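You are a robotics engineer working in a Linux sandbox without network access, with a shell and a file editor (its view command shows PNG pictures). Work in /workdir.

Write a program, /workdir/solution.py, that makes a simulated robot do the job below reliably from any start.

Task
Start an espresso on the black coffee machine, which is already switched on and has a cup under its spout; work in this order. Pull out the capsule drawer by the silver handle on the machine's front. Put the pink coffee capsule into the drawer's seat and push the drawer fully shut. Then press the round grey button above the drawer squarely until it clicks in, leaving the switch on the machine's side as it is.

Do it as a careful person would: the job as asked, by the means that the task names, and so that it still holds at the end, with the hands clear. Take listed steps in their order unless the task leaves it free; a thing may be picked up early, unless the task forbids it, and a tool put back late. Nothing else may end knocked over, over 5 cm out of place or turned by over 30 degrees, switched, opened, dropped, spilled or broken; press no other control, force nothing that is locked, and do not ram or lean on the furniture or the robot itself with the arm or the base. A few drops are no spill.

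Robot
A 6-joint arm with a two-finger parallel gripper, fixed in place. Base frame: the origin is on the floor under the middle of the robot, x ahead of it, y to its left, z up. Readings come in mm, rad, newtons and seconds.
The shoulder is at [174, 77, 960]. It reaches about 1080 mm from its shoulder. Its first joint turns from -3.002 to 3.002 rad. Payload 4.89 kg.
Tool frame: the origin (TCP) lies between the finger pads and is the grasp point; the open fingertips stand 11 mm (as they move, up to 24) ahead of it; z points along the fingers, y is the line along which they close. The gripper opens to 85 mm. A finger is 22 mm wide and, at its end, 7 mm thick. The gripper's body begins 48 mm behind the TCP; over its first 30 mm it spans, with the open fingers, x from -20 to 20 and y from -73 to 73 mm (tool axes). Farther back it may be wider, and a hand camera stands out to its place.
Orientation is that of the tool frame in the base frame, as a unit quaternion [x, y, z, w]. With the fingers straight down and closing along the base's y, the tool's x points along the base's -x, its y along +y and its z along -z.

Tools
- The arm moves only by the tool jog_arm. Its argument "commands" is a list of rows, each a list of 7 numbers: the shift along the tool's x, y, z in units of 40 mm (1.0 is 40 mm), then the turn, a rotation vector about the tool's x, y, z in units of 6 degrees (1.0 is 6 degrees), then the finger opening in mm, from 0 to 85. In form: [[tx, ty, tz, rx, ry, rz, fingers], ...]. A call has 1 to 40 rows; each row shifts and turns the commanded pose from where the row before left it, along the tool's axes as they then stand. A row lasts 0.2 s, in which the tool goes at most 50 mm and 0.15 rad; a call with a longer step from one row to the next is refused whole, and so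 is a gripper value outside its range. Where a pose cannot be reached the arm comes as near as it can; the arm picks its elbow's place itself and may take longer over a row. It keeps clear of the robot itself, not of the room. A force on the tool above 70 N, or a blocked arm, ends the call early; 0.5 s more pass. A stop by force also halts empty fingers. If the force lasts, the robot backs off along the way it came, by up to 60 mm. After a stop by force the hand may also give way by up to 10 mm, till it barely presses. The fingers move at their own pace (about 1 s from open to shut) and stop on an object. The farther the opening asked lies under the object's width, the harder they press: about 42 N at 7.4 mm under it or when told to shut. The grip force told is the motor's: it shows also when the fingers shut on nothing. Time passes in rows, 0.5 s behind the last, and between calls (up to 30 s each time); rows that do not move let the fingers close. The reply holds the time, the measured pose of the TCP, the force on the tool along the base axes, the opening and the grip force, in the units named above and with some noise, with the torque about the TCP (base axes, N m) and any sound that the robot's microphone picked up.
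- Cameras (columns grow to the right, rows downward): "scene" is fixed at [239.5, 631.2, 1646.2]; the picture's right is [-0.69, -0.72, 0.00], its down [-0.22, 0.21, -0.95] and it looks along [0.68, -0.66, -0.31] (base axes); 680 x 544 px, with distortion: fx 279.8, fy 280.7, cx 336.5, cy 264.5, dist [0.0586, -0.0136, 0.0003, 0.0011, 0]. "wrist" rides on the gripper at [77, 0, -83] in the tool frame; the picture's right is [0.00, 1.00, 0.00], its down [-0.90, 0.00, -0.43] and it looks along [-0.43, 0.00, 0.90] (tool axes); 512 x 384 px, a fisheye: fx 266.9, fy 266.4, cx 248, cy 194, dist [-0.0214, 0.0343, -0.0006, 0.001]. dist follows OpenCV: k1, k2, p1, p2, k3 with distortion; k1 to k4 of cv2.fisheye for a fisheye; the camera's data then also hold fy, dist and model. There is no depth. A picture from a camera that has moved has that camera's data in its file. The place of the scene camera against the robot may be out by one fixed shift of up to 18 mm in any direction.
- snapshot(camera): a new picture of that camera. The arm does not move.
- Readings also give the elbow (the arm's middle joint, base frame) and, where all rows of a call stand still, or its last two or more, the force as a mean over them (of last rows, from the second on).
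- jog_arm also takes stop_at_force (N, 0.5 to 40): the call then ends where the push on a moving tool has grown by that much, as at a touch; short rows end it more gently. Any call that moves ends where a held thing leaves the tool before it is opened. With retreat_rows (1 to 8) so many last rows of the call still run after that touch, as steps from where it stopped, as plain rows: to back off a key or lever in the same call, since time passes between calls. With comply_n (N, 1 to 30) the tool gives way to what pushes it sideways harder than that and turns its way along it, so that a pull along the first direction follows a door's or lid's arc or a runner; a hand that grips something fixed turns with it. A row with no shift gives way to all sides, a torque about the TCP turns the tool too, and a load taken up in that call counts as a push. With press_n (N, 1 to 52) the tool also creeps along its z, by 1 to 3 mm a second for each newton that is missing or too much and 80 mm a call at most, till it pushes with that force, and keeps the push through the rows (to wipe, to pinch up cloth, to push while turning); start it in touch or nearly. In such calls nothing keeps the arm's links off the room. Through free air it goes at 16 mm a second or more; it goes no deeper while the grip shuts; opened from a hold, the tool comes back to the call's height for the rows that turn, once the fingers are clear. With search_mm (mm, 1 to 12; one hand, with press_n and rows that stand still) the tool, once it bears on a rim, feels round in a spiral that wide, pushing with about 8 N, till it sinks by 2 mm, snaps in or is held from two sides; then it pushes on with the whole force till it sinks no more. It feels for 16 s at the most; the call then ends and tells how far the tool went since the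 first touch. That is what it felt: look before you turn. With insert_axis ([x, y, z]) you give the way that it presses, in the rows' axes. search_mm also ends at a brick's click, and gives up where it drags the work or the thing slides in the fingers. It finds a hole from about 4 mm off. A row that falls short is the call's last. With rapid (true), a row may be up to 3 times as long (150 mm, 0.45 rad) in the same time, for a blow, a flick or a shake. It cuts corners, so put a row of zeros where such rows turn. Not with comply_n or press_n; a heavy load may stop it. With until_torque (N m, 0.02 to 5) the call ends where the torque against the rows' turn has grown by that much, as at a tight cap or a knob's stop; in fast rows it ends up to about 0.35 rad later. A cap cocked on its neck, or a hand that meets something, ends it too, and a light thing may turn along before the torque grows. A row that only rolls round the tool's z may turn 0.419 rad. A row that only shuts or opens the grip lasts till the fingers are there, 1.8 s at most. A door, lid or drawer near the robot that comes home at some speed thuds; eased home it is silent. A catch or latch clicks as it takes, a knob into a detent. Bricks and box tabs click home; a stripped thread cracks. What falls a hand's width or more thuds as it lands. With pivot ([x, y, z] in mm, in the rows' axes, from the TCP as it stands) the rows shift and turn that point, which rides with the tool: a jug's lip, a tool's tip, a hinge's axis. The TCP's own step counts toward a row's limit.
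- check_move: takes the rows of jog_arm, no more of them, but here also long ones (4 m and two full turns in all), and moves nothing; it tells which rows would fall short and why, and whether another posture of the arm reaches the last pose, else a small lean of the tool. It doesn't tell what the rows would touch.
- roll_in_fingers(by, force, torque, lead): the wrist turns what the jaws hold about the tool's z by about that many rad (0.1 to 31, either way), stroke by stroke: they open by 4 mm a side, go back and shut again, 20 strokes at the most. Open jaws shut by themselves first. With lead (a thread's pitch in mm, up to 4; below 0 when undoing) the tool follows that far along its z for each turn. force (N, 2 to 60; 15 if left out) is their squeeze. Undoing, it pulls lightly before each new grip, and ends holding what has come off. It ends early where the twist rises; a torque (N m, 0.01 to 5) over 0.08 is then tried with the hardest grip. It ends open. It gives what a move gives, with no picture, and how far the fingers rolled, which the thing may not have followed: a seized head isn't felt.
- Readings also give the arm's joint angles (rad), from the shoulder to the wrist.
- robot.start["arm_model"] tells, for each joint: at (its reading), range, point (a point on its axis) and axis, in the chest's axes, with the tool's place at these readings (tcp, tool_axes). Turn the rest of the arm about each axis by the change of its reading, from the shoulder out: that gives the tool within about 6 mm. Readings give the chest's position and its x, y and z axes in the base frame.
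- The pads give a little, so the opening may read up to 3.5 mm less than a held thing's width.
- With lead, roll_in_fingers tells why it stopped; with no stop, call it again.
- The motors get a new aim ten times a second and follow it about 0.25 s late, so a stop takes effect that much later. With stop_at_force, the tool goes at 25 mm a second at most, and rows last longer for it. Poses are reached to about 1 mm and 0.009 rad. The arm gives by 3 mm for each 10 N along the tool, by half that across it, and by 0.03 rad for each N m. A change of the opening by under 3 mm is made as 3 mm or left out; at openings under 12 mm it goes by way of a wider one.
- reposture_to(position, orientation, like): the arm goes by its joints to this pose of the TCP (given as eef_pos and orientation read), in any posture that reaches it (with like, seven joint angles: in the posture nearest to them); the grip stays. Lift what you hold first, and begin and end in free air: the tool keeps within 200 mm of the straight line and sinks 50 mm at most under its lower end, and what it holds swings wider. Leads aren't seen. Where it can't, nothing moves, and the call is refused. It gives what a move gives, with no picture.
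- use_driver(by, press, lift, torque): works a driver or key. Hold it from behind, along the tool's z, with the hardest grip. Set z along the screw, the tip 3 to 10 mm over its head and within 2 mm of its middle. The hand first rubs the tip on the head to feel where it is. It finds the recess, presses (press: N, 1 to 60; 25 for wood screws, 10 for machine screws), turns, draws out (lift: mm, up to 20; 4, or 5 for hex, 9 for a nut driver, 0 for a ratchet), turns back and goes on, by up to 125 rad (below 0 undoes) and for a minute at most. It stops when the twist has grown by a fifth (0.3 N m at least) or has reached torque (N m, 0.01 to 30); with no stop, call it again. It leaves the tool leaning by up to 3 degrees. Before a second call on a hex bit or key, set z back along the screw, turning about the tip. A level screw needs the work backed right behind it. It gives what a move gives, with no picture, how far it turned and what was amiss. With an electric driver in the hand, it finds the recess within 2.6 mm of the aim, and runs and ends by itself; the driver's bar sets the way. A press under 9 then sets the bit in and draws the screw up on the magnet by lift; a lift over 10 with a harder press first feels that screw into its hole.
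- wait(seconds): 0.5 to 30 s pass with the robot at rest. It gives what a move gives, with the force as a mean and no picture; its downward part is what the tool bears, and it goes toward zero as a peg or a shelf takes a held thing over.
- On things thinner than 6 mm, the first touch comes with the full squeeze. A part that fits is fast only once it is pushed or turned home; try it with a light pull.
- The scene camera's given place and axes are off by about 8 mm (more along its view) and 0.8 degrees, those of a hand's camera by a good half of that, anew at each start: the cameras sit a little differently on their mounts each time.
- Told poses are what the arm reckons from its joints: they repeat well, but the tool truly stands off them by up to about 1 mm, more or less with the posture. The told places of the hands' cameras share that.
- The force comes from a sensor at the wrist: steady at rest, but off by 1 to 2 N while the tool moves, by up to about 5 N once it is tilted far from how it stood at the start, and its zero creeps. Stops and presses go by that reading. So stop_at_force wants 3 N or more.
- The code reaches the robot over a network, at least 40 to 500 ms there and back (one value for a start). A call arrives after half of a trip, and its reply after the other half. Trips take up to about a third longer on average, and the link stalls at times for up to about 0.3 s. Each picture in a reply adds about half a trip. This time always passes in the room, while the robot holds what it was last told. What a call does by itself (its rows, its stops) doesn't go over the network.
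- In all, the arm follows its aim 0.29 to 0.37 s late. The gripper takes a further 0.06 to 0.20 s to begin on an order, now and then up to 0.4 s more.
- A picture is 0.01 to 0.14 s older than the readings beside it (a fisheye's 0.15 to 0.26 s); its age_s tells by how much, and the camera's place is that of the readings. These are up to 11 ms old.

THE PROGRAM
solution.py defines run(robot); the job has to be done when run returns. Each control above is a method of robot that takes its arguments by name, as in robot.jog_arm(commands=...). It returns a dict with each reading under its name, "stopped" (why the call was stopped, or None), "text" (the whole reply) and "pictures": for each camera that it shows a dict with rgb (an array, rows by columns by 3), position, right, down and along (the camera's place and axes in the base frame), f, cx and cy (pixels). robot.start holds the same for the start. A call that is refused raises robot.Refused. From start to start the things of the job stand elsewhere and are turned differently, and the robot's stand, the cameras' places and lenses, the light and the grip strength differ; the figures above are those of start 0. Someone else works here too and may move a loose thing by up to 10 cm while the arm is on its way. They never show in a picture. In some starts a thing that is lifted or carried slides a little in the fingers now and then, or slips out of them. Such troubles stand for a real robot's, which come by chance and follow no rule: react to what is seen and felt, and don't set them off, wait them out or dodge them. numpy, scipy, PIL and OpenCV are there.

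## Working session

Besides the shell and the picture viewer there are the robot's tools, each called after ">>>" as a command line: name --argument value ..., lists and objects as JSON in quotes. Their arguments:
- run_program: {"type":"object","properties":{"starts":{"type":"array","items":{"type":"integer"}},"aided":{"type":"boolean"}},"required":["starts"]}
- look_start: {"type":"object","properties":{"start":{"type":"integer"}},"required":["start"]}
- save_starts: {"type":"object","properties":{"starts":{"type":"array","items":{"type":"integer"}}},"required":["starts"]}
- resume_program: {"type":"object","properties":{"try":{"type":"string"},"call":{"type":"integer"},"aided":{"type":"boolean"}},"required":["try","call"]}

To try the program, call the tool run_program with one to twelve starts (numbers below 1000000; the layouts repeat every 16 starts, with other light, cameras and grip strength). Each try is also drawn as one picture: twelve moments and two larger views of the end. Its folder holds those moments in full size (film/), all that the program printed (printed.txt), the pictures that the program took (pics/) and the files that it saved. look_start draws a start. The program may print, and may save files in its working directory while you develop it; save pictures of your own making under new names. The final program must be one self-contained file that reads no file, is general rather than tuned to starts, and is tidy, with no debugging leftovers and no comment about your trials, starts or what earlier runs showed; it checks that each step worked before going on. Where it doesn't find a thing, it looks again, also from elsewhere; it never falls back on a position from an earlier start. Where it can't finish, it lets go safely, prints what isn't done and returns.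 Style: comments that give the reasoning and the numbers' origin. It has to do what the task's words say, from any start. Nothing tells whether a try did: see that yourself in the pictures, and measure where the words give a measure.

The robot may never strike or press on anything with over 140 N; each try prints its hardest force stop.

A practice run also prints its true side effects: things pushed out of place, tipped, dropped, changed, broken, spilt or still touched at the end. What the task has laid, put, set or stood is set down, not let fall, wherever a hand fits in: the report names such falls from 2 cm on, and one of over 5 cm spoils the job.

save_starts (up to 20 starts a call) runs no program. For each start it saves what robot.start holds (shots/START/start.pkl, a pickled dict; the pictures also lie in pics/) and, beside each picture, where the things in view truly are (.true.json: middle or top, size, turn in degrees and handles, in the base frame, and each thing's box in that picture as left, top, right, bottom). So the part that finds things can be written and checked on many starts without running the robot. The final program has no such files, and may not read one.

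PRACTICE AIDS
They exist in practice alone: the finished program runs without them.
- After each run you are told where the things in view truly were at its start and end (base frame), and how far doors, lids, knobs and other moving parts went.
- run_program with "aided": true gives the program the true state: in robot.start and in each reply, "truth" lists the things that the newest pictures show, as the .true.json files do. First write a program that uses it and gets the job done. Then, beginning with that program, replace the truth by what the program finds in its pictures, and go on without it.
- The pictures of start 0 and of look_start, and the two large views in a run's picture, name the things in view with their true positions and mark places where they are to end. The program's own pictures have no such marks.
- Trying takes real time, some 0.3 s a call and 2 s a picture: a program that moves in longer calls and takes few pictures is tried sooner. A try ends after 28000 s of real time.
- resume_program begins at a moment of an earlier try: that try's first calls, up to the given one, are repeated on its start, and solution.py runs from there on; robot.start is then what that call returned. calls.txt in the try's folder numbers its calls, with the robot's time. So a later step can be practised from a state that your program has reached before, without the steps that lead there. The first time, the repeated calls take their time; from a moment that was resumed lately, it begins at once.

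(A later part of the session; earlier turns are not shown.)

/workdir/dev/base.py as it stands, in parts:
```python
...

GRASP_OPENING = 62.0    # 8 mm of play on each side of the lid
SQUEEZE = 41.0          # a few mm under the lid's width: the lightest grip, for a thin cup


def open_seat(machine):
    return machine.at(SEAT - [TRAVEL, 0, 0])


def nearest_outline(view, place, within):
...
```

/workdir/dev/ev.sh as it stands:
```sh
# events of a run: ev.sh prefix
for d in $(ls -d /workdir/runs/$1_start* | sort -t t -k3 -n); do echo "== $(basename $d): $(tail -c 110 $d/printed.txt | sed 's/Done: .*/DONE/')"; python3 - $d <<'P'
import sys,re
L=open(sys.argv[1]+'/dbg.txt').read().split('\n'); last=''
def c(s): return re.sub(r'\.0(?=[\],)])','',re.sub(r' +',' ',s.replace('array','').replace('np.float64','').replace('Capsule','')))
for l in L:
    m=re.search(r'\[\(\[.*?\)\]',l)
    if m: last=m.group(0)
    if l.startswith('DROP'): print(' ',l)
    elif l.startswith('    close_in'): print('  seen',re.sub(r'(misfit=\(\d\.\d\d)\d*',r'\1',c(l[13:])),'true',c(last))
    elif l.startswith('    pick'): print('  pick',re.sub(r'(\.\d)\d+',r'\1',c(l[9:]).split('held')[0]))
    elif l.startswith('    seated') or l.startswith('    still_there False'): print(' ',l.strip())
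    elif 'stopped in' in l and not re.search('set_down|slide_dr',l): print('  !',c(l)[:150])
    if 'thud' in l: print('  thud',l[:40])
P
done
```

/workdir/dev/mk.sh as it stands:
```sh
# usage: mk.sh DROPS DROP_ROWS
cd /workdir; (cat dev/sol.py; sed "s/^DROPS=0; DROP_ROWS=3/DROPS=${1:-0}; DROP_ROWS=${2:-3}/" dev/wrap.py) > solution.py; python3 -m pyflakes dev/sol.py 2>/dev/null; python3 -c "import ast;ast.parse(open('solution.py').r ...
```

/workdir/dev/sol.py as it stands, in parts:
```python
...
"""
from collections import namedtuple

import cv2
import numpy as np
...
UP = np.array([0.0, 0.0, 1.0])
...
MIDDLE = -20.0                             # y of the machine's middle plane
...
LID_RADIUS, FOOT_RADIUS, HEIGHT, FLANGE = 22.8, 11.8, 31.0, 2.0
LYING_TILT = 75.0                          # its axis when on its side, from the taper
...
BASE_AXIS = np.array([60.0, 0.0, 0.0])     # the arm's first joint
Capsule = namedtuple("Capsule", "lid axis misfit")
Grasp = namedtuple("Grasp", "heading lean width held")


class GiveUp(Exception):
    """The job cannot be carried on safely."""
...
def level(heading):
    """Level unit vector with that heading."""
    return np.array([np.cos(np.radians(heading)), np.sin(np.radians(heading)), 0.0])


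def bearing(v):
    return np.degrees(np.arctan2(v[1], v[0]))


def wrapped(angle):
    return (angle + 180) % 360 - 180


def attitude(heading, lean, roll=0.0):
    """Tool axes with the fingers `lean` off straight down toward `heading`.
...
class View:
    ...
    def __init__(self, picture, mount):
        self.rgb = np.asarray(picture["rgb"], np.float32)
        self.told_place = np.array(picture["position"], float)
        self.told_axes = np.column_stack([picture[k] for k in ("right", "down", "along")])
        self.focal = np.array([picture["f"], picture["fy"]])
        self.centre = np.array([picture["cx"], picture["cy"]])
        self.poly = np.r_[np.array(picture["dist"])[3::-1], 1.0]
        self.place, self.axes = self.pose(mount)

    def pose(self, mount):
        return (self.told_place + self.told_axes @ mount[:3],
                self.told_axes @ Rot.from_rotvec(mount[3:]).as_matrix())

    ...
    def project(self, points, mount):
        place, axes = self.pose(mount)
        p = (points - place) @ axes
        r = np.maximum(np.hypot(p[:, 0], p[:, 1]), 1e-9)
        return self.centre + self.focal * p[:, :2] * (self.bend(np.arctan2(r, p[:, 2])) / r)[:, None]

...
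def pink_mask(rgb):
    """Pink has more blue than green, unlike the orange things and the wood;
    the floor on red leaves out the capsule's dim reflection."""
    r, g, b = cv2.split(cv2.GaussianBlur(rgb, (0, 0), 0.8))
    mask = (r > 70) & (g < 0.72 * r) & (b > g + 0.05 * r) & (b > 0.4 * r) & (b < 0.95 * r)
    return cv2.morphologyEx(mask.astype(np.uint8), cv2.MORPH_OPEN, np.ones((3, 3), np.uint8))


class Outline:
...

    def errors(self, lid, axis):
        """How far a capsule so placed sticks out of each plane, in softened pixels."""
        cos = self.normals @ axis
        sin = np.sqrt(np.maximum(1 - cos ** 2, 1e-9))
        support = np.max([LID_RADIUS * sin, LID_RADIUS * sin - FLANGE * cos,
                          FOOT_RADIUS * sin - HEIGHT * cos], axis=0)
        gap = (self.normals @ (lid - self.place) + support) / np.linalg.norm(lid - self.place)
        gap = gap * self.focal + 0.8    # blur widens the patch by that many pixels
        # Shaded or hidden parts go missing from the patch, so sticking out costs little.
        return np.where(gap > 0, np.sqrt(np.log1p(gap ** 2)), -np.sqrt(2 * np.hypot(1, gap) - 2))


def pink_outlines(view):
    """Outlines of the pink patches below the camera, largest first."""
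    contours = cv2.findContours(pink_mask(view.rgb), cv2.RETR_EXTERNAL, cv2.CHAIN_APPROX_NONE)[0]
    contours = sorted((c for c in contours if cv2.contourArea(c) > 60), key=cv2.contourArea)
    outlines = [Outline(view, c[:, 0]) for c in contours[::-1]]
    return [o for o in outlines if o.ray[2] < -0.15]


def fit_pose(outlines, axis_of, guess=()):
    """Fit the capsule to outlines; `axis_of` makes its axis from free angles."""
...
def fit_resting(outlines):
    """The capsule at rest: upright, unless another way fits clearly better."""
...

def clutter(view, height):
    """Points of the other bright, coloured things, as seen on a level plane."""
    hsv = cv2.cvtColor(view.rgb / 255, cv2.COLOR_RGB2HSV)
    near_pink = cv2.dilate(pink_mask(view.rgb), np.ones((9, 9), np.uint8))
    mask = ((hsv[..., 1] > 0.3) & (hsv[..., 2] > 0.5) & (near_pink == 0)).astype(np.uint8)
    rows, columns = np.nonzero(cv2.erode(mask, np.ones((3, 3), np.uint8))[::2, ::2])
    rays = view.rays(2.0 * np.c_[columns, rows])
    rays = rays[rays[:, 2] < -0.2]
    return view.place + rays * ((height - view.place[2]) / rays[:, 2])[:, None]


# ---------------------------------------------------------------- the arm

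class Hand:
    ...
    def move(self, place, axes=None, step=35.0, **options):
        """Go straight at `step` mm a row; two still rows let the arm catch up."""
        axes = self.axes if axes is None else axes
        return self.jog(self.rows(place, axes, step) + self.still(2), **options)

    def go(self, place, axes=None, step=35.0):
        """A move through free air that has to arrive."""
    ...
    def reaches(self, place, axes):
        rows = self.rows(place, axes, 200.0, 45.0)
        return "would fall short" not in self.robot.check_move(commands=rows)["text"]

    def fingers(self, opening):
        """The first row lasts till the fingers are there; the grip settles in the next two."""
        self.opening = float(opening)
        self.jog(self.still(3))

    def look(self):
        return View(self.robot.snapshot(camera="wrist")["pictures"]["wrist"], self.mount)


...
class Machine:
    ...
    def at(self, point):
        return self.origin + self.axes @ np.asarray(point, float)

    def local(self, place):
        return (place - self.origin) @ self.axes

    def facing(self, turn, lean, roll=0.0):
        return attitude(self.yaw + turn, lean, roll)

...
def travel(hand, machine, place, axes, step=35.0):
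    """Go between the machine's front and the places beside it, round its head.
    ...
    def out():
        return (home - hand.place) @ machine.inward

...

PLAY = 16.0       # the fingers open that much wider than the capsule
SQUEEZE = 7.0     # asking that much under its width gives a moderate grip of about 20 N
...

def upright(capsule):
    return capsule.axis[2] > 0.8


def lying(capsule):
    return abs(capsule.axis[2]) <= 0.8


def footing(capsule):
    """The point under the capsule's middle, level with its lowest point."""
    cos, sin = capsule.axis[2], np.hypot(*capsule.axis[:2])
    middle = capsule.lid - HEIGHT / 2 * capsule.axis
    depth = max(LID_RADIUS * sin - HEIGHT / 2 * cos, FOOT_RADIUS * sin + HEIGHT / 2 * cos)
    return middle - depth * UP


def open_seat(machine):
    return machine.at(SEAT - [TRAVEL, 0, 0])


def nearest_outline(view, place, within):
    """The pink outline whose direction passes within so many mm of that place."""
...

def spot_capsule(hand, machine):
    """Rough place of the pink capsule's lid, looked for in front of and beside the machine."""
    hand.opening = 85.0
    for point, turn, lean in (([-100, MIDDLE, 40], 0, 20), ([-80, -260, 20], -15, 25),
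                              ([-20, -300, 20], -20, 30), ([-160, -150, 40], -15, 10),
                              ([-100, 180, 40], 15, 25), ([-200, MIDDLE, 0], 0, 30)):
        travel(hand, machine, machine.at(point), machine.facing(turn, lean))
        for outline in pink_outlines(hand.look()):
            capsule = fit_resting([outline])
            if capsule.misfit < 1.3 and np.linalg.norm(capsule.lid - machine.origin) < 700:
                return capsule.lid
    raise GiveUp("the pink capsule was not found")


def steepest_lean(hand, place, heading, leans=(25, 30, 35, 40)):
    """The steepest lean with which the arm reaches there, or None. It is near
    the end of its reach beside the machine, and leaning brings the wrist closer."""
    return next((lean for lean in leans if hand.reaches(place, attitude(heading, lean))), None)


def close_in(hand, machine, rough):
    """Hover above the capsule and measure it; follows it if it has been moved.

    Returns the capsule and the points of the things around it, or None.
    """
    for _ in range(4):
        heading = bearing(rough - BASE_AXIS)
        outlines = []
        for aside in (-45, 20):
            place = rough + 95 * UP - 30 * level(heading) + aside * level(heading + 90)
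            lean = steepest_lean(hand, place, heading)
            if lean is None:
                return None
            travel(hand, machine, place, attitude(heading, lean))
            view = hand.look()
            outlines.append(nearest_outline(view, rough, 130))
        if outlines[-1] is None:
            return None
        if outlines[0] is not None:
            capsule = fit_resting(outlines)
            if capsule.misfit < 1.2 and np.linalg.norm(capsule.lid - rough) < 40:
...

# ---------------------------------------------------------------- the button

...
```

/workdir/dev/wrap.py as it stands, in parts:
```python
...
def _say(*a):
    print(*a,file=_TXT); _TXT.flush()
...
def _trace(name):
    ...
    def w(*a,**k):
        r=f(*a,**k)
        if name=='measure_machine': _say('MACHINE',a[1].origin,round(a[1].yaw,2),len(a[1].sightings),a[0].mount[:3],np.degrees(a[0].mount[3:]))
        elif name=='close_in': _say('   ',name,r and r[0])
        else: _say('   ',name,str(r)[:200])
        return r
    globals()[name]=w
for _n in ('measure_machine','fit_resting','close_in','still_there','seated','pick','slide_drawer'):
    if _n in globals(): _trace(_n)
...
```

View /workdir/pics/m.png

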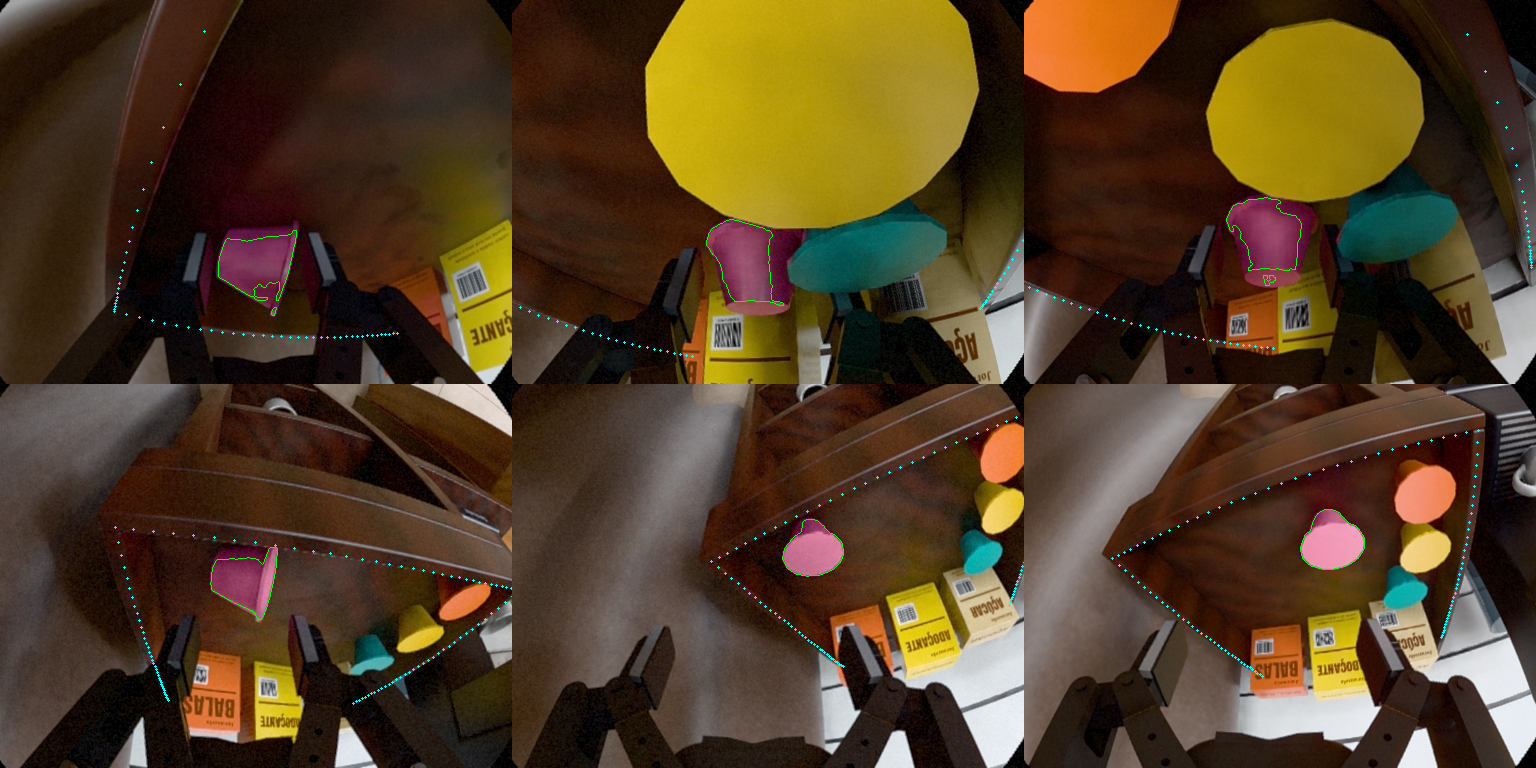

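```bash
cd /workdir && python3 - <<'E'
s=open('dev/sol.py').read()
def sub(a,b,new):
    global s
    i=s.index(a); j=s.index(b,i); s=s[:i]+new+s[j:]

sub('    def errors(self, lid, axis):','def pink_outlines','''    def gaps(self, lid, axis):
        """How far a capsule so placed sticks out of each plane, in mm."""
        cos = self.normals @ axis
        sin = np.sqrt(np.maximum(1 - cos ** 2, 1e-9))
        support = np.max([LID_RADIUS * sin, LID_RADIUS * sin - FLANGE * cos,
                          FOOT_RADIUS * sin - HEIGHT * cos], axis=0)
        return self.normals @ (lid - self.place) + support

    def errors(self, lid, axis):
        """The gaps in softened pixels; blur widens the patch by 0.8 pixels."""
        gap = self.gaps(lid, axis) / np.linalg.norm(lid - self.place) * self.focal + 0.8
        # Shaded or hidden parts go missing from the patch, so sticking out costs little.
        return np.where(gap > 0, np.sqrt(np.log1p(gap ** 2)), -np.sqrt(2 * np.hypot(1, gap) - 2))


''')

sub('def clutter(view','# ---------------------------------------------------------------- the arm','''class FreeSpace:
    """A point is free if some view looks through it onto the bare dark wood."""

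    def __init__(self, views):
        self.views = [(view, self.bare(view)) for view in views]

    @staticmethod
    def bare(view):
        r, g, _ = cv2.split(cv2.GaussianBlur(view.rgb, (0, 0), 1.0))
        # The other things are bright, or in the shade at least less red than the wood.
        things = ((r > 125) | ((g > 0.8 * r) & (g > 55))).astype(np.uint8)
        things[cv2.dilate(pink_mask(view.rgb), np.ones((7, 7), np.uint8)) > 0] = 0
        things = cv2.morphologyEx(things, cv2.MORPH_CLOSE, np.ones((11, 11), np.uint8))    # black print
        # The open gripper, also black, fills the picture's lower part but for a window.
        rows, columns = np.indices(things.shape)
        u, v = (columns - view.centre[0]) / view.focal[0], (rows - view.centre[1]) / view.focal[1]
        hidden = ((v > 0.11) & (np.abs(u) > 0.27)) | (v > 0.5) | (np.hypot(u, v) > 1.0)
        return (things == 0) & ~hidden

    def contains(self, points):
        free = np.zeros(len(points), bool)
        for view, bare in self.views:
            columns, rows = np.round(view.project(points, view.mount)).astype(int).T
            inside = (rows >= 0) & (rows < bare.shape[0]) & (columns >= 0) & (columns < bare.shape[1])
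            free[inside] |= bare[rows[inside], columns[inside]]
        return free


''')
s=s.replace('''        self.place, self.axes = self.pose(mount)
''','''        self.mount = mount
        self.place, self.axes = self.pose(mount)
''')
s=s.replace('''Grasp = namedtuple("Grasp", "heading lean width held")
''','''Grasp = namedtuple("Grasp", "heading lean place opening width")
''')

sub('def spot_capsule(','# ---------------------------------------------------------------- the button','''def spot_capsule(hand, machine):
    """Roughly where the pink capsule rests, looked for in front of and beside the machine."""
    hand.opening = 85.0
    for point, turn, lean in (([-100, MIDDLE, 40], 0, 20), ([-80, -260, 20], -15, 25),
                              ([-20, -300, 20], -20, 30), ([-160, -150, 40], -15, 10),
                              ([-100, 180, 40], 15, 25), ([-200, MIDDLE, 0], 0, 30)):
        travel(hand, machine, machine.at(point), machine.facing(turn, lean))
        for outline in pink_outlines(hand.look()):
            capsule = fit_resting([outline])
            if capsule.misfit < 1.3 and np.linalg.norm(capsule.lid - machine.origin) < 700:
                return footing(capsule)
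    raise GiveUp("the pink capsule was not found")


def viewpoints(hand, machine, spot):
    """Two poses from which to measure a capsule that rests about at that spot."""
    seat = open_seat(machine)
    if np.linalg.norm(spot - seat) < 70:    # steeply, to see over the drawer's walls
        return [(seat + machine.axes @ [-5, y, 100], machine.facing(0, 15)) for y in (-25, 25)]
    # One view is from above, with the hand rolled, and one from behind. At 140 mm
    # the fingertips clear things as tall as the sugar boxes (100 mm).
    heading, poses = bearing(spot - BASE_AXIS), []
    for roll, back, aside in ((90, 0, -40), (0, 30, 10)):
        choices = ((spot + 140 * UP - (back + more) * level(heading) + aside * level(heading + 90),
                    attitude(heading, lean, roll)) for more in (0, 40, 80) for lean in (25, 35))
        poses.append(next((pose for pose in choices if hand.reaches(*pose)), None))
    return [] if None in poses else poses


def close_in(hand, machine, spot):
    """Measure the capsule from near by; follows it if it has been moved.

    Returns the capsule and the free space around it, or None.
    """
    hand.opening = 85.0
    for _ in range(4):
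        views = []
        for place, axes in viewpoints(hand, machine, spot):
            travel(hand, machine, place, axes)
            views.append(hand.look())
        outlines = [o for o in (nearest_outline(v, spot + HEIGHT / 2 * UP, 130) for v in views) if o]
        if not outlines:
            return None
        if len(outlines) == 2:
            capsule = fit_resting(outlines)
            if capsule.misfit < 1.2 and np.linalg.norm(footing(capsule) - spot) < 40:
                return capsule, FreeSpace(views)
        spot = footing(fit_resting(outlines[-1:]))
    return None


def gripper_points(opening):
    """Points on the outside of the fingers, the body and the camera, with 3 mm to spare."""
    half = opening / 2
    pads = [[x, half + y, z] for x in (-14, 0, 14) for y in (2, 10) for z in (20, 10, 0, -12)]
    rest = [[x, y, z] for x in (-22, 0, 22) for y, z in ((half + 22, -28), (45, -46), (75, -46))]
    points = np.array(pads + rest + [[65, 20, -78], [98, 20, -78]])
    return np.r_[points, points * [1, -1, 1]]


def clears_machine(machine, points):
    """Whether these points keep 10 mm off the machine's head, which is 130 mm wide."""
    x, y, _ = machine.local(points).T
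    return not np.any((x > -10) & (np.abs(y - MIDDLE) < 75))


def spun_heading(capsule, heading, outward):
    """Where, off `outward`, a hand that grips at that heading has to swing to
    so that the lying capsule's lid faces the robot."""
    return wrapped(heading - outward) + wrapped(outward - bearing(-capsule.axis))


def grasps(hand, machine, capsule, free):
    """The ways to grip the capsule that the arm reaches, best first.

    Good ones keep off the things around it and point about straight out from
    the robot, where the arm reaches farthest.
    """
    outward, middle = bearing(capsule.lid - BASE_AXIS), capsule.lid - HEIGHT / 2 * capsule.axis
    ground, flange = footing(capsule)[2], 2 * LID_RADIUS
    # Each way: heading, the point that the fingers aim at, the capsule's width there, merit.
    aim, width = (capsule.lid, flange) if upright(capsule) else (middle, HEIGHT)
    ways = [(machine.yaw + turn, aim, width, 0.0) for turn in range(-180, 180, 15)]
    if lying(capsule):
        # Grips across the flange or end to end are better, and the less spin they leave the better.
        behind = bearing(-capsule.axis)
        for turn, aim, width in ((0, capsule.lid, flange), (180, capsule.lid, flange),
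                                 (90, middle, HEIGHT), (-90, middle, HEIGHT)):
            left = max(abs(spun_heading(capsule, behind + turn, outward)) - 2 * SWING, 0)
            ways.append((behind + turn, aim, width, 8 + 6 * (turn == 0) - left / 15))
    ranked = []
    for heading, aim, width, merit in ways:
        off = abs(wrapped(heading - outward))
        if off > 76:
            continue
        above = np.r_[aim[:2], ground + LIFT + 5]
        lean = next((lean for lean in (25, 30, 35, 40) if hand.reaches(above, attitude(heading, lean))), None)
        if lean is None:
            continue
        axes = attitude(heading, lean)
        place = aim - axes[:, 2] * max(2.0, (ground + TIP_ROOM - aim[2]) / -axes[2, 2])
        points = place + gripper_points(OPENING) @ axes.T
        blocked = np.sum(~free.contains(points))
        if clears_machine(machine, points) and blocked < 16:
            ranked.append((merit - 2 * blocked - off / 15 - lean / 5, Grasp(heading, lean, place, width)))
    return [grasp for _, grasp in sorted(ranked, key=lambda r: -r[0])]


def still_there(hand, capsule):
    """Whether the pink patch lies where the capsule was measured. The hand's
    shadow may take part of the patch away, but cannot add to it."""
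    outline = nearest_outline(hand.look(), capsule.lid - HEIGHT / 2 * capsule.axis, 30)
    if outline is None:
        return False
    gaps = outline.gaps(capsule.lid, capsule.axis)
    return gaps.min() > -6 and gaps.mean() < 8


def holding(hand):
    return hand.opening + 1.5 < hand.width < 2 * LID_RADIUS + 5 and hand.reading["grip_force"] > 3


def pick(hand, machine, capsule, free):
    """Grip the capsule and lift it. Returns the grasp, or None if it has to be looked at again."""
    choices = grasps(hand, machine, capsule, free)
    hand.opening = OPENING
    while choices:
        grasp = choices.pop(0)
        axes, above = attitude(grasp.heading, grasp.lean), np.r_[grasp.place[:2], footing(capsule)[2] + LIFT]
        hand.move(above + 30 * UP, axes)
        # Someone may move it at any time: look again just before the tips
        # reach it, and once more before they close.
        hand.go(above - 20 * UP, axes, step=12)
        there = still_there(hand, capsule)
        if there:
            hand.move(grasp.place, axes, step=5, stop_at_force=4)
            if hand.place[2] > grasp.place[2] + 5:
                # A finger has met something, such as the shelf's dark rim. That runs
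                # square to the machine, so the grips that are square to it come next.
                hand.move(np.r_[hand.place[:2], above[2] + 30], step=12)
                choices.sort(key=lambda g: abs(wrapped(4 * (g.heading - machine.yaw))) > 1)
                continue
            there = still_there(hand, capsule)
        if there:
            hand.fingers(grasp.width - SQUEEZE)
            grasp = grasp._replace(place=hand.place)
            if holding(hand):
                hand.move(above, step=10)
            if holding(hand):
                return grasp
            hand.fingers(OPENING)
        hand.move(above + 30 * UP, step=12)
        return None
    raise GiveUp("the fingers find no room beside the capsule")


def in_hand(capsule, place, axes):
    """The capsule in the frame of a tool at that pose."""
    return Capsule((capsule.lid - place) @ axes, capsule.axis @ axes, capsule.misfit)


def set_down(hand, held, spot, axes, opening=OPENING):
    """Lower the held capsule onto that spot until it is felt to rest, let go and rise."""
    place = spot - footing(Capsule(axes @ held.lid, axes @ held.axis, held.misfit))
    if hand.move(place + 8 * UP, axes, step=5, stop_at_force=4):
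        hand.move(place - 8 * UP, axes, step=1, stop_at_force=3)
    hand.fingers(opening)
    hand.move(np.r_[hand.place[:2], spot[2] + LIFT], step=8)


def turn_over(hand, machine, capsule, grasp, home):
    """Set a fallen capsule down at `home`, one step nearer to upright.

    The hand can only lean away from the robot here. So a capsule on its lid is
    laid on its side; one on its side is swung round till its lid faces the
    robot; and that one stands up when the hand rolls over and leans on a little.
    """
    held = in_hand(capsule, grasp.place, attitude(grasp.heading, grasp.lean))
    outward, above = bearing(home - BASE_AXIS), home + LIFT * UP
    if not lying(capsule):
        heading, lean, roll = outward + 40, 50, 180
    elif grasp.width > HEIGHT and capsule.axis @ level(grasp.heading) < 0:
        heading, lean, roll = outward + 15, LYING_TILT - grasp.lean, 180
    else:
        wanted, lean, roll = spun_heading(capsule, grasp.heading, outward), grasp.lean, 0
        headings = (outward + np.clip(wanted, -most, most) for most in (SWING, 45, 30))
        heading = next((h for h in headings if hand.reaches(above, attitude(h, lean))), outward)
    # The roll goes by way of 90 degrees, as the wrist can turn over only that way round.
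    before, halfway = attitude(heading, grasp.lean), attitude(heading, grasp.lean, roll / 2)
    axes = attitude(heading, lean, roll)
    travel(hand, machine, above, before, step=20)
    if roll and holding(hand):
        hand.move(above, halfway)
        hand.move(above, axes)
    if holding(hand):
        set_down(hand, held, home, axes)
    if roll:
        hand.move(hand.place + 20 * UP, halfway)
        hand.move(hand.place, before)


def set_in_seat(hand, machine, capsule, grasp, home):
    """Carry the upright capsule over and stand it in the seat; False if it slips out."""
    held = in_hand(capsule, grasp.place, attitude(grasp.heading, grasp.lean))
    seat, axes = open_seat(machine), machine.facing(0, grasp.lean)
    # The drawer's wall is 40 mm high; the capsule's foot passes 14 mm above it.
    above = seat + (40 + 14 + HEIGHT) * UP
    travel(hand, machine, above, axes, step=20)
    if not holding(hand):
        return False
    if np.linalg.norm(hand.place - above) > 5:
        travel(hand, machine, home + LIFT * UP, axes, step=20)
        set_down(hand, held, home, axes)
        raise GiveUp("the way to the drawer is blocked")
    # It may have slid in the fingers, or swung about the line along which they close.
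    outline = nearest_outline(hand.look(), hand.place, 45)
    if outline is not None:
        seen = fit_pose([outline], lambda swing: Rot.from_rotvec(
            axes[:, 1] * swing, degrees=True).apply(UP), [0.0])
        if seen.misfit < 1.5:
            held = in_hand(seen, hand.place, axes)
            swing = np.degrees(np.arcsin(seen.axis @ machine.inward))
            if abs(swing) > 10:    # less is within the fit's error, and it rights itself
                axes = machine.facing(0, np.clip(grasp.lean + swing, 10, 42))
                hand.move(above, axes)
    set_down(hand, held, seat, axes, opening=55)    # the fingers' backs keep 5 mm from the walls
    return True


def seated(machine, capsule):
    """Whether it stands on the seat's floor; the walls leave it 17 mm of play."""
    x, y, z = (footing(capsule) - open_seat(machine)) @ machine.axes
    return upright(capsule) and max(abs(x), abs(y)) < 22 and abs(z) < 6


def load_capsule(hand, machine):
    """Each round looks afresh, as the capsule may be moved or slip at any time."""
    home = spot = None
    for _ in range(14):
        found = close_in(hand, machine, spot_capsule(hand, machine) if spot is None else spot)
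        spot = None
        if found is None:
            continue
        capsule, free = found
        if seated(machine, capsule):
            return
        if home is None:
            home = footing(capsule)    # where it first stood there is room to set it down
        grasp = pick(hand, machine, capsule, free)
        if grasp is None:
            spot = footing(capsule)
        elif not upright(capsule):
            turn_over(hand, machine, capsule, grasp, home)
            spot = home
        elif set_in_seat(hand, machine, capsule, grasp, home):
            spot = open_seat(machine)
    raise GiveUp("the capsule could not be put into the seat")


''')
s=s.replace('"heading lean place opening width"','"heading lean place width"')
sub('PLAY = 16.0','def upright(','''OPENING = 62.0    # 8 mm of play on each side of the lid
SQUEEZE = 7.0     # asking that much under its width gives a moderate grip of about 20 N
TIP_ROOM = 28.0   # TCP over the ground: the leaning tips' corners hang 24 mm under it
LIFT = 90.0       # TCP over the ground when carrying: the capsule clears a rim of 40 mm
SWING = 60.0      # how far off straight out the hand can point beside the machine


''')
s=s.replace('- 2 * SWING, 0)','- SWING, 0)')
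open('dev/sol.py','w').write(s)
w=open('dev/wrap.py').read()
w=w.replace("'still_there','seated','pick','slide_drawer'","'still_there','seated','pick','slide_drawer','grasps'")
w=w.replace("        else: _say('   ',name,str(r)[:200])","        elif name=='grasps': _say('   ',name,[(round(g.heading),g.lean,round(g.width)) for g in r])\n        else: _say('   ',name,str(r)[:200])")
open('dev/wrap.py','w').write(w)
e=open('dev/ev.sh').read()
e=e.replace(".split('held')[0])",".split('place')[0])").replace("l.startswith('    seated') or","l.startswith('    seated True') or").replace("done\n","done | sed 's/lid=//; s/axis=//; s/misfit=//; s/Grasp//; s/stopped in row/STOP/; s/the force on the tool changed.*//; s/<load_capsule//; s/{.*}//; s/[()]//g; s/\\([0-9]\\)\\.\\([],]\\)/\\1\\2/g' | cut -c1-135\n")
open('dev/ev.sh','w').write(e)
E
bash dev/mk.sh 1 3
```

```text
(no output)
```

```bash
cd /workdir && python3 - <<'E'
s=open('dev/sol.py').read()
def sub(a,b,new):
    global s
    i=s.index(a); j=s.index(b,i); s=s[:i]+new+s[j:]
sub('''    ranked = []
''','def still_there','''    ranked = []
    for (heading, aim, width, merit), lean in product(ways, (25, 32, 40)):
        axes, off = attitude(heading, lean), abs(wrapped(heading - outward))
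        place = aim - axes[:, 2] * max(2.0, (ground + TIP_ROOM - aim[2]) / -axes[2, 2])
        points = place + gripper_points(OPENING) @ axes.T
        blocked = np.sum(~free.contains(points))
        if off < 76 and blocked < 16 and clears_machine(machine, points):
            ranked.append((merit - 2 * blocked - off / 15 - lean / 2, Grasp(heading, lean, place, width)))
    return [grasp for _, grasp in sorted(ranked, key=lambda r: -r[0])]


''')
s=s.replace('''def grasps(hand, machine, capsule, free):
    """The ways to grip the capsule that the arm reaches, best first.

    Good ones keep off the things around it and point about straight out from
    the robot, where the arm reaches farthest.
''','''def grasps(machine, capsule, free):
    """The ways to grip the capsule, best first.

    Good ones keep off the things around it. The arm is near the end of its
    reach here, so all of them lean away from the robot, the less the better.
''')
s=s.replace('grasps(hand, machine, capsule, free)','grasps(machine, capsule, free)')
s=s.replace('''        hand.move(above + 30 * UP, axes)
        # Someone''','''        if not hand.reaches(above, axes):
            continue
        hand.move(above + 30 * UP, axes)
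        # Someone''')
s=s.replace('''                choices.sort(key=lambda g: abs(wrapped(4 * (g.heading - machine.yaw))) > 1)
''','''                choices = sorted((g for g in choices if g.heading != grasp.heading),
                                 key=lambda g: abs(wrapped(4 * (g.heading - machine.yaw))) > 1)
''')
s=s.replace('from collections import namedtuple\n','from collections import namedtuple\nfrom itertools import product\n')
open('dev/sol.py','w').write(s)
E
bash dev/mk.sh 1 3
```

```text
(no output)
```

>>> run_program --starts '[37,38,39,43,44]' --aided true

```text
start 37: the program ran to its end; ended at 165 s after 92 calls; force stops 0; side effects: none; picture: runs/017_start37/film.png
truly, at the start (base frame, mm): capsule drawer middle [747.0, -75.0, 1118.0], slid to 0.0 (shut 0.0, open 110.0); coffee capsule middle [727.0, -420.0, 1040.0], turned -74.0 degrees; brew button middle [687.0, -55.0, 1185.0], slid to -0.0 (shut 0.0, open 4.0); fitting room curtain middle [311.0, -586.0, 1135.0], its own corners [[1069.0, -572.0, 22.0], [-454.0, -657.0, 23.0], [-390.0, -585.0, 2250.0], [1015.0, -585.0, 2250.0]], 3% lying open
truly, at the end (base frame, mm): capsule drawer middle [747.0, -75.0, 1118.0], slid to 0.0 (shut 0.0, open 110.0); coffee capsule middle [755.0, -75.0, 1120.0], turned -15.0 degrees; capsule seat top [754.0, -75.0, 1105.0], turned -90.0 degrees; brew button middle [687.0, -55.0, 1185.0], slid to -0.0 (shut 0.0, open 4.0); espresso cup middle [745.0, -86.0, 1008.0], turned -90.0 degrees; coffee capsule middle [704.0, -250.0, 1040.0], turned -90.0 degrees; coffee machine switch middle [840.0, 8.0, 1070.0], turned to 70.0 degrees (shut 0.0, open 70.0); coffee capsule middle [764.0, -250.0, 1040.0], turned -90.0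 degrees; coffee capsule middle [822.0, -270.0, 1040.0], turned -90.0 degrees; pack of insoles middle [895.0, 199.0, 1209.0], turned -88.0 degrees; sugar box middle [892.0, -280.0, 1067.0], turned -100.0 degrees
truly, parts that move: capsule drawer slides from 0 (shut) to 110 (open) mm: 0 at the start, 0 to 110 on the way, 0 at the end; brew button slides from 0 (shut) to 4 (open) mm: -0 at the start, -0 to 4 on the way, -0 at the end; coffee machine switch turns from 0 (shut) to 70 (open) degrees: 70 at the start, 70 to 70 on the way, 70 at the end
Done: the capsule is in, the drawer is shut and the button has clicked.

start 38: the program ran to its end; ended at 432 s after 259 calls; force stops 0; side effects: none; picture: runs/017_start38/film.png
truly, at the start (base frame, mm): capsule drawer middle [797.0, -125.0, 1118.0], slid to 0.0 (shut 0.0, open 110.0); coffee capsule middle [772.0, -451.0, 1040.0], turned -110.0 degrees; capsule seat top [804.0, -125.0, 1105.0], turned -90.0 degrees; brew button middle [737.0, -105.0, 1185.0], slid to -0.0 (shut 0.0, open 4.0); fitting room curtain middle [361.0, -636.0, 1135.0], its own corners [[1119.0, -622.0, 22.0], [-404.0, -707.0, 23.0], [-340.0, -635.0, 2250.0], [1065.0, -635.0, 2250.0]], 3% lying open
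truly, at the end (base frame, mm): capsule drawer middle [797.0, -125.0, 1118.0], slid to 0.0 (shut 0.0, open 110.0); coffee capsule middle [804.0, -125.0, 1120.0], turned -170.0 degrees; brew button middle [737.0, -105.0, 1185.0], slid to -0.0 (shut 0.0, open 4.0); espresso cup middle [795.0, -136.0, 1008.0], turned -90.0 degrees; coffee capsule middle [751.0, -300.0, 1040.0], turned -90.0 degrees; coffee machine switch middle [890.0, -42.0, 1070.0], turned to 70.0 degrees (shut 0.0, open 70.0); coffee capsule middle [811.0, -300.0, 1040.0], turned -90.0 degrees; roll of interfacing tape middle [624.0, 80.0, 867.0], turned -90.0 degrees; coffee capsule middle [869.0, -320.0, 1040.0], turned -90.0 degrees; pack of insoles middle [945.0, 149.0, 1209.0], turned -88.0 degrees; sugar box middle [939.0, -330.0, 1067.0], turned -100.0 degrees
truly, parts that move: capsule drawer slides from 0 (shut) to 110 (open) mm: 0 at the start, 0 to 110 on the way, 0 at the end; brew button slides from 0 (shut) to 4 (open) mm: -0 at the start, -0 to 4 on the way, -0 at the end; coffee machine switch turns from 0 (shut) to 70 (open) degrees: 70 at the start, 70 to 70 on the way, 70 at the end
Done: the capsule is in, the drawer is shut and the button has clicked.

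start 39: the program ran to its end; ended at 194 s after 97 calls; force stops 0; side effects: none; picture: runs/017_start39/film.png
truly, at the start (base frame, mm): capsule drawer middle [652.0, 546.0, 1118.0], slid to 0.0 (shut 0.0, open 110.0); coffee capsule middle [793.0, 345.0, 1040.0], turned 111.0 degrees; capsule seat top [657.0, 551.0, 1105.0], turned -45.0 degrees; brew button middle [595.0, 518.0, 1185.0], slid to -0.0 (shut 0.0, open 4.0)
truly, at the end (base frame, mm): capsule drawer middle [652.0, 546.0, 1118.0], slid to 0.0 (shut 0.0, open 110.0); coffee capsule middle [657.0, 552.0, 1120.0], turned 151.0 degrees; brew button middle [595.0, 518.0, 1185.0], slid to -0.0 (shut 0.0, open 4.0); coffee capsule middle [720.0, 372.0, 1040.0], turned -42.0 degrees; espresso cup middle [658.0, 537.0, 1008.0], turned -45.0 degrees; coffee capsule middle [766.0, 413.0, 1040.0], turned -45.0 degrees; coffee machine switch middle [659.0, 671.0, 1070.0], turned to 70.0 degrees (shut 0.0, open 70.0); coffee capsule middle [821.0, 439.0, 1040.0], turned -45.0 degrees; roll of interfacing tape middle [384.0, 569.0, 867.0], turned -45.0 degrees; sugar box middle [877.0, 482.0, 1067.0], turned -55.0 degrees; pack of insoles middle [563.0, 845.0, 1209.0], turned -43.0 degrees
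truly, parts that move: capsule drawer slides from 0 (shut) to 110 (open) mm: 0 at the start, 0 to 110 on the way, 0 at the end; brew button slides from 0 (shut) to 4 (open) mm: -0 at the start, -0 to 4 on the way, -0 at the end; coffee machine switch turns from 0 (shut) to 70 (open) degrees: 70 at the start, 70 to 70 on the way, 70 at the end
Done: the capsule is in, the drawer is shut and the button has clicked.

start 43: the program ran to its end; ended at 688 s after 424 calls; force stops 0; side effects: none; picture: runs/017_start43/film.png
truly, at the start (base frame, mm): capsule drawer middle [847.0, -175.0, 1118.0], slid to 0.0 (shut 0.0, open 110.0); coffee capsule middle [795.0, -520.0, 1040.0], turned 51.0 degrees; capsule seat top [854.0, -175.0, 1105.0], turned -90.0 degrees; brew button middle [787.0, -155.0, 1185.0], slid to -0.0 (shut 0.0, open 4.0)
truly, at the end (base frame, mm): capsule drawer middle [737.0, -175.0, 1118.0], slid to 110.0 (shut 0.0, open 110.0); coffee capsule middle [786.0, -516.0, 1042.0], turned -125.0 degrees; brew button middle [787.0, -155.0, 1185.0], slid to -0.0 (shut 0.0, open 4.0); coffee capsule middle [782.0, -350.0, 1040.0], turned -90.0 degrees; coffee capsule middle [842.0, -350.0, 1040.0], turned -90.0 degrees; sweets box middle [970.0, -536.0, 1067.0], turned -100.0 degrees; sweetener box middle [970.0, -458.0, 1073.0], turned -100.0 degrees; coffee capsule middle [900.0, -370.0, 1040.0], turned -90.0 degrees; sugar box middle [970.0, -380.0, 1067.0], turned -100.0 degrees; espresso cup middle [845.0, -186.0, 1008.0], turned -90.0 degrees; fitting room curtain middle [411.0, -687.0, 1135.0], its own corners [[1169.0, -672.0, 22.0], [-355.0, -751.0, 23.0], [-290.0, -685.0, 2250.0], [1115.0, -685.0, 2250.0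]], 3% lying open
truly, parts that move: capsule drawer slides from 0 (shut) to 110 (open) mm: 0 at the start, 0 to 110 on the way, 110 at the end; brew button slides from 0 (shut) to 4 (open) mm: -0 at the start, -0 to -0 on the way, -0 at the end; coffee machine switch turns from 0 (shut) to 70 (open) degrees: 70 at the start, 70 to 70 on the way, 70 at the end
Stopped: the capsule could not be put into the seat. Not done: put the capsule in its seat, shut the drawer, press the button.

start 44: the program ran to its end; ended at 351 s after 158 calls; force stops 0; side effects: none; picture: runs/017_start44/film.png
truly, at the start (base frame, mm): capsule drawer middle [797.0, -75.0, 1118.0], slid to 0.0 (shut 0.0, open 110.0); coffee capsule middle [772.0, -422.0, 1040.0], turned 88.0 degrees; capsule seat top [804.0, -75.0, 1105.0], turned -90.0 degrees; brew button middle [737.0, -55.0, 1185.0], slid to -0.0 (shut 0.0, open 4.0)
truly, at the end (base frame, mm): capsule drawer middle [797.0, -75.0, 1118.0], slid to 0.0 (shut 0.0, open 110.0); coffee capsule middle [806.0, -75.0, 1120.0], turned -153.0 degrees; brew button middle [737.0, -55.0, 1185.0], slid to -0.0 (shut 0.0, open 4.0); espresso cup middle [795.0, -86.0, 1008.0], turned -90.0 degrees; coffee capsule middle [762.0, -250.0, 1040.0], turned -90.0 degrees; coffee machine switch middle [890.0, 8.0, 1070.0], turned to 70.0 degrees (shut 0.0, open 70.0); coffee capsule middle [822.0, -250.0, 1040.0], turned -90.0 degrees; roll of interfacing tape middle [624.0, 130.0, 867.0], turned -90.0 degrees; coffee capsule middle [880.0, -270.0, 1040.0], turned -90.0 degrees; pack of insoles middle [945.0, 199.0, 1209.0], turned -88.0 degrees
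truly, parts that move: capsule drawer slides from 0 (shut) to 110 (open) mm: 0 at the start, 0 to 110 on the way, 0 at the end; brew button slides from 0 (shut) to 4 (open) mm: -0 at the start, -0 to 4 on the way, -0 at the end; coffee machine switch turns from 0 (shut) to 70 (open) degrees: 70 at the start, 70 to 70 on the way, 70 at the end
Done: the capsule is in, the drawer is shut and the button has clicked.
```

```bash
cd /workdir && bash dev/ev.sh $(ls runs | tail -1 | cut -c1-3)
```

```text
== 017_start37: DONE
  seen [ 726.3, -418.6, 1058.6], [0, 0, 1], 1.01 true [[727, -420, 1040], 0, -74]
  pick heading=-60.1, lean=25, 
  DROP 2
  seen [ 710.9, -384. , 1058.5], [0, 0, 1], 1.01 true [[712, -385, 1040], 0, -60]
  pick heading=-45.1, lean=25, 
  seen [ 643.5, -74.3, 1138.5], [0, 0, 1], 0.86 true [[645, -75, 1120], 0, -15]
  seated True
== 017_start38: DONE
  seen [ 772.2, -449.1, 1057.3], [0, 0, 1], 0.90 true [[772, -451, 1040], 0, -110]
  still_there False
  pick None
  seen [ 821.3, -437.1, 1057.2], [0, 0, 1], 0.98 true [[821, -439, 1040], 0, -107]
  pick heading=-0.4, lean=25, 
  DROP 0
  seen [ 868.1, -492.3, 1026.2], [-0, -0, -1], 0.68 true [[868, -494, 1040], 180, 150]
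  ! 82 130.7 pick  [862.4, -490.1, 1079.9] F [-0.9, 0.3, -0.3] w 62.5 0.0 STOP 6: 
  ! 88 138.5 pick  [859.9, -491.2, 1080.3] F [-1.4, 1.3, 0.2] w 62.0 0.1 STOP 6: 
  ! 98 148.0 pick  [863.9, -489.6, 1077.9] F [-1.8, 1.3, -0.3] w 62.5 0.1 STOP 7: 
  ! 106 156.0 pick  [860.7, -493.7, 1086.8] F [-0.5, 0.3, 0.6] w 62.5 0.0 STOP 5: 
  pick heading=-60.4, lean=25, 
  seen [ 776. , -450.8, 1046.8], [0.9, 0.2, 0.3], 0.88 true [[761, -456, 1042], 75, 140]
  pick heading=-79.2, lean=25, 
  seen [ 767. , -438.2, 1047.1], [-0.5, 0.8, 0.3], 0.67 true [[774, -453, 1042], 75, -113]
  still_there False
  pick None
  seen [ 766.8, -438.2, 1047.3], [-0.5, 0.8, 0.3], 0.79 true [[774, -453, 1042], 75, -113]
  still_there False
  pick None
  seen [ 767. , -438.5, 1047. ], [-0.5, 0.8, 0.3], 0.79 true [[774, -453, 1042], 75, -113]
  still_there False
  pick None
  seen [ 766.8, -438.2, 1047.3], [-0.5, 0.9, 0.3], 0.73 true [[774, -453, 1042], 75, -113]
  still_there False
  pick None
  seen [ 767. , -438.2, 1047.2], [-0.5, 0.8, 0.3], 0.81 true [[774, -453, 1042], 75, -113]
  pick heading=-61.4, lean=32, 
  seen [ 772.5, -448.5, 1057.8], [0, 0, 1], 0.92 true [[772, -451, 1040], 0, 145]
  pick heading=-45.4, lean=25, 
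  seen [ 693.3, -123.6, 1137.5], [0, 0, 1], 0.89 true [[694, -125, 1120], 0, -170]
  seated True
== 017_start39: DONE
  seen [ 791.9, 344.7, 1055.6], [0, 0, 1], 0.90 true [[793, 345, 1040], 0, 111]
  pick heading=59.7, lean=25, 
  DROP 2
  seen [ 778.1, 362. , 1056.6], [0, 0, 1], 0.90 true [[779, 362, 1040], 0, 79]
  pick heading=-45.2, lean=25, 
  seen [ 577.4, 473. , 1137.8], [0, 0, 1], 0.83 true [[579, 474, 1120], 0, 151]
  seated True
== 017_start43: ule could not be put into the seat. Not done: put the capsule in its seat, shut the drawer, press the button.
  seen [ 795.1, -518.4, 1056.9], [0, 0, 1], 0.66 true [[795, -520, 1040], 0, 51]
  pick heading=-90.3, lean=25, 
  DROP 0
  seen [ 885.4, -527.9, 1025.2], [-0, -0, -1], 0.38 true [[885, -530, 1040], 180, 117]
  pick heading=-30.3, lean=32, 
  seen [ 801.6, -513.4, 1045.6], [1. , 0.1, 0.3], 0.99 true [[786, -516, 1042], 75, -125]
  ! 92 168.8 pick  [786, -510.3, 1085.4] F [-0.5, 0.2, 1.1] w 62.3 0.9 STOP 5: 
  still_there False
  pick None
  seen [ 801.1, -513.2, 1045.9], [1. , 0.1, 0.3], 0.81 true [[786, -516, 1042], 75, -125]
  ! 111 199.6 pick  [785.6, -509.3, 1085.9] F [0.5, 0.1, 1.7] w 62.3 0.1 STOP 4: 
  ! 117 207.5 pick  [786.1, -509.9, 1085.3] F [0, 0.7, 0.6] w 62.3 0.2 STOP 4: 
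  still_there False
  pick None
  seen [ 801.3, -513.5, 1045.5], [1. , 0.1, 0.3], 0.98 true [[786, -516, 1042], 75, -125]
  ! 142 246.9 pick  [785.7, -510.6, 1085.6] F [0.4, 0.3, 1.8] w 62.3 0.0 STOP 4: 
  still_there False
  pick None
  seen [ 801.7, -512.9, 1045.3], [1. , 0.1, 0.3], 0.97 true [[786, -516, 1042], 75, -125]
  ! 179 302.8 pick  [786.1, -510.2, 1085.5] F [-0.1, 0.6, 1.7] w 62.3 0.1 STOP 4: 
  ! 185 311.0 pick  [787.3, -509.9, 1078.6] F [1.1, 0.7, 1.5] w 62.3 0.2 STOP 6: 
  still_there False
  pick None
  seen [ 801.5, -513.4, 1045.2], [1. , 0.1, 0.3], 0.89 true [[786, -516, 1042], 75, -125]
  ! 216 359.5 pick  [785.8, -509.5, 1085.3] F [0.8, 0.2, 1.8] w 62.3 0.0 STOP 4: 
  ! 222 367.4 pick  [786.9, -509.9, 1085.3] F [0.8, 0.3, 1] w 62.3 0.0 STOP 4: 
  still_there False
  pick None
  seen [ 801.4, -513.3, 1045.8], [1. , 0.1, 0.3], 0.93 true [[786, -516, 1042], 75, -125]
  ! 247 408.6 pick  [785.8, -509.8, 1085.6] F [0.4, 0.6, 1.4] w 62.3 0.1 STOP 4: 
  ! 253 416.8 pick  [787.5, -510.1, 1078.5] F [1.8, 0.2, 1.8] w 62.3 0.0 STOP 6: 
  still_there False
  pick None
  seen [ 801.4, -513.5, 1045.2], [1. , 0.1, 0.3], 0.92 true [[786, -516, 1042], 75, -125]
  ! 272 448.1 pick  [785.9, -510.4, 1085.5] F [0.4, 0.6, 1.3] w 62.3 0.0 STOP 4: 
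  ! 278 455.9 pick  [787, -510.1, 1085.5] F [0.8, 0.2, 1.1] w 62.3 0.0 STOP 4: 
  still_there False
  pick None
  seen [ 801.4, -513.5, 1045.4], [1. , 0.1, 0.3], 0.85 true [[786, -516, 1042], 75, -125]
  ! 297 487.1 pick  [786.2, -510.2, 1085.4] F [0.3, 0, 1.7] w 62.3 0.7 STOP 4: 
  ! 303 494.9 pick  [785.7, -509.7, 1085.8] F [0.6, 0.5, 1.2] w 62.3 0.1 STOP 4: 
  still_there False
  pick None
  seen [ 801.1, -513.9, 1045.2], [1. , 0. , 0.3], 0.90 true [[786, -516, 1042], 75, -125]
  ! 322 525.9 pick  [785.4, -509.8, 1085.6] F [0.6, -0.1, 1.3] w 62.3 0.0 STOP 4: 
  ! 328 534.2 pick  [787, -509.7, 1078.3] F [1.5, -0.2, 1.9] w 62.3 0.1 STOP 6: 
  still_there False
  pick None
  seen [ 801.5, -514.1, 1044.9], [1. , 0. , 0.3], 0.89 true [[786, -516, 1042], 75, -125]
  ! 359 582.6 pick  [785.8, -509.8, 1085.6] F [1.3, 0.3, 1.2] w 62.3 0.6 STOP 4: 
  ! 365 590.8 pick  [787.3, -509.6, 1078.5] F [1.5, 0.1, 2.1] w 62.3 0.1 STOP 6: 
  still_there False
  pick None
  seen [ 801.6, -513. , 1045.9], [1. , 0.1, 0.3], 0.93 true [[786, -516, 1042], 75, -125]
  ! 384 622.2 pick  [786.3, -510.2, 1085.4] F [0.4, 0.1, 1.6] w 62.3 0.1 STOP 4: 
  ! 390 630.5 pick  [788, -509.6, 1078.5] F [1.6, -0.2, 1.3] w 62.3 0.0 STOP 6: 
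  still_there False
  pick None
  seen [ 801.3, -513.7, 1045. ], [1. , 0.1, 0.3], 0.90 true [[786, -516, 1042], 75, -125]
  ! 409 661.7 pick  [786.2, -509.7, 1085.6] F [0.7, 0.3, 1.8] w 62.3 0.1 STOP 4: 
  ! 415 669.6 pick  [786.4, -510, 1085.6] F [1.1, -0.1, 1.6] w 62.3 0.1 STOP 4: 
  still_there False
  pick None
== 017_start44: DONE
  seen [ 770.9, -421.6, 1057.7], [0, 0, 1], 0.99 true [[772, -422, 1040], 0, 88]
  pick heading=-45.1, lean=25, 
  DROP 0
  seen [ 776.1, -467.2, 1046.4], [-0.3, -0.9, 0.3], 0.51 true [[781, -453, 1042], 75, 23]
  ! 61 133.0 pick  [776.1, -451.7, 1086.1] F [0.6, 0.3, 0.5] w 62.4 0.4 STOP 4: 
  pick heading=-90.1, lean=25, 
  seen [ 769.8, -436.1, 1046.2], [-0.3, -0.9, 0.3], 0.52 true [[775, -422, 1042], 75, 23]
  pick heading=-15.2, lean=25, 
  seen [ 757.8, -423. , 1046.8], [-1. , 0. , 0.3], 0.79 true [[773, -423, 1042], 75, -52]
  pick heading=-1.8, lean=25, 
  seen [ 770.6, -421.7, 1057.9], [0, 0, 1], 0.98 true [[772, -422, 1040], 0, 147]
  pick heading=-60.1, lean=25, 
  seen [ 693.7, -74.7, 1138.8], [0, 0, 1], 0.99 true [[696, -75, 1120], 0, -153]
  seated True
```

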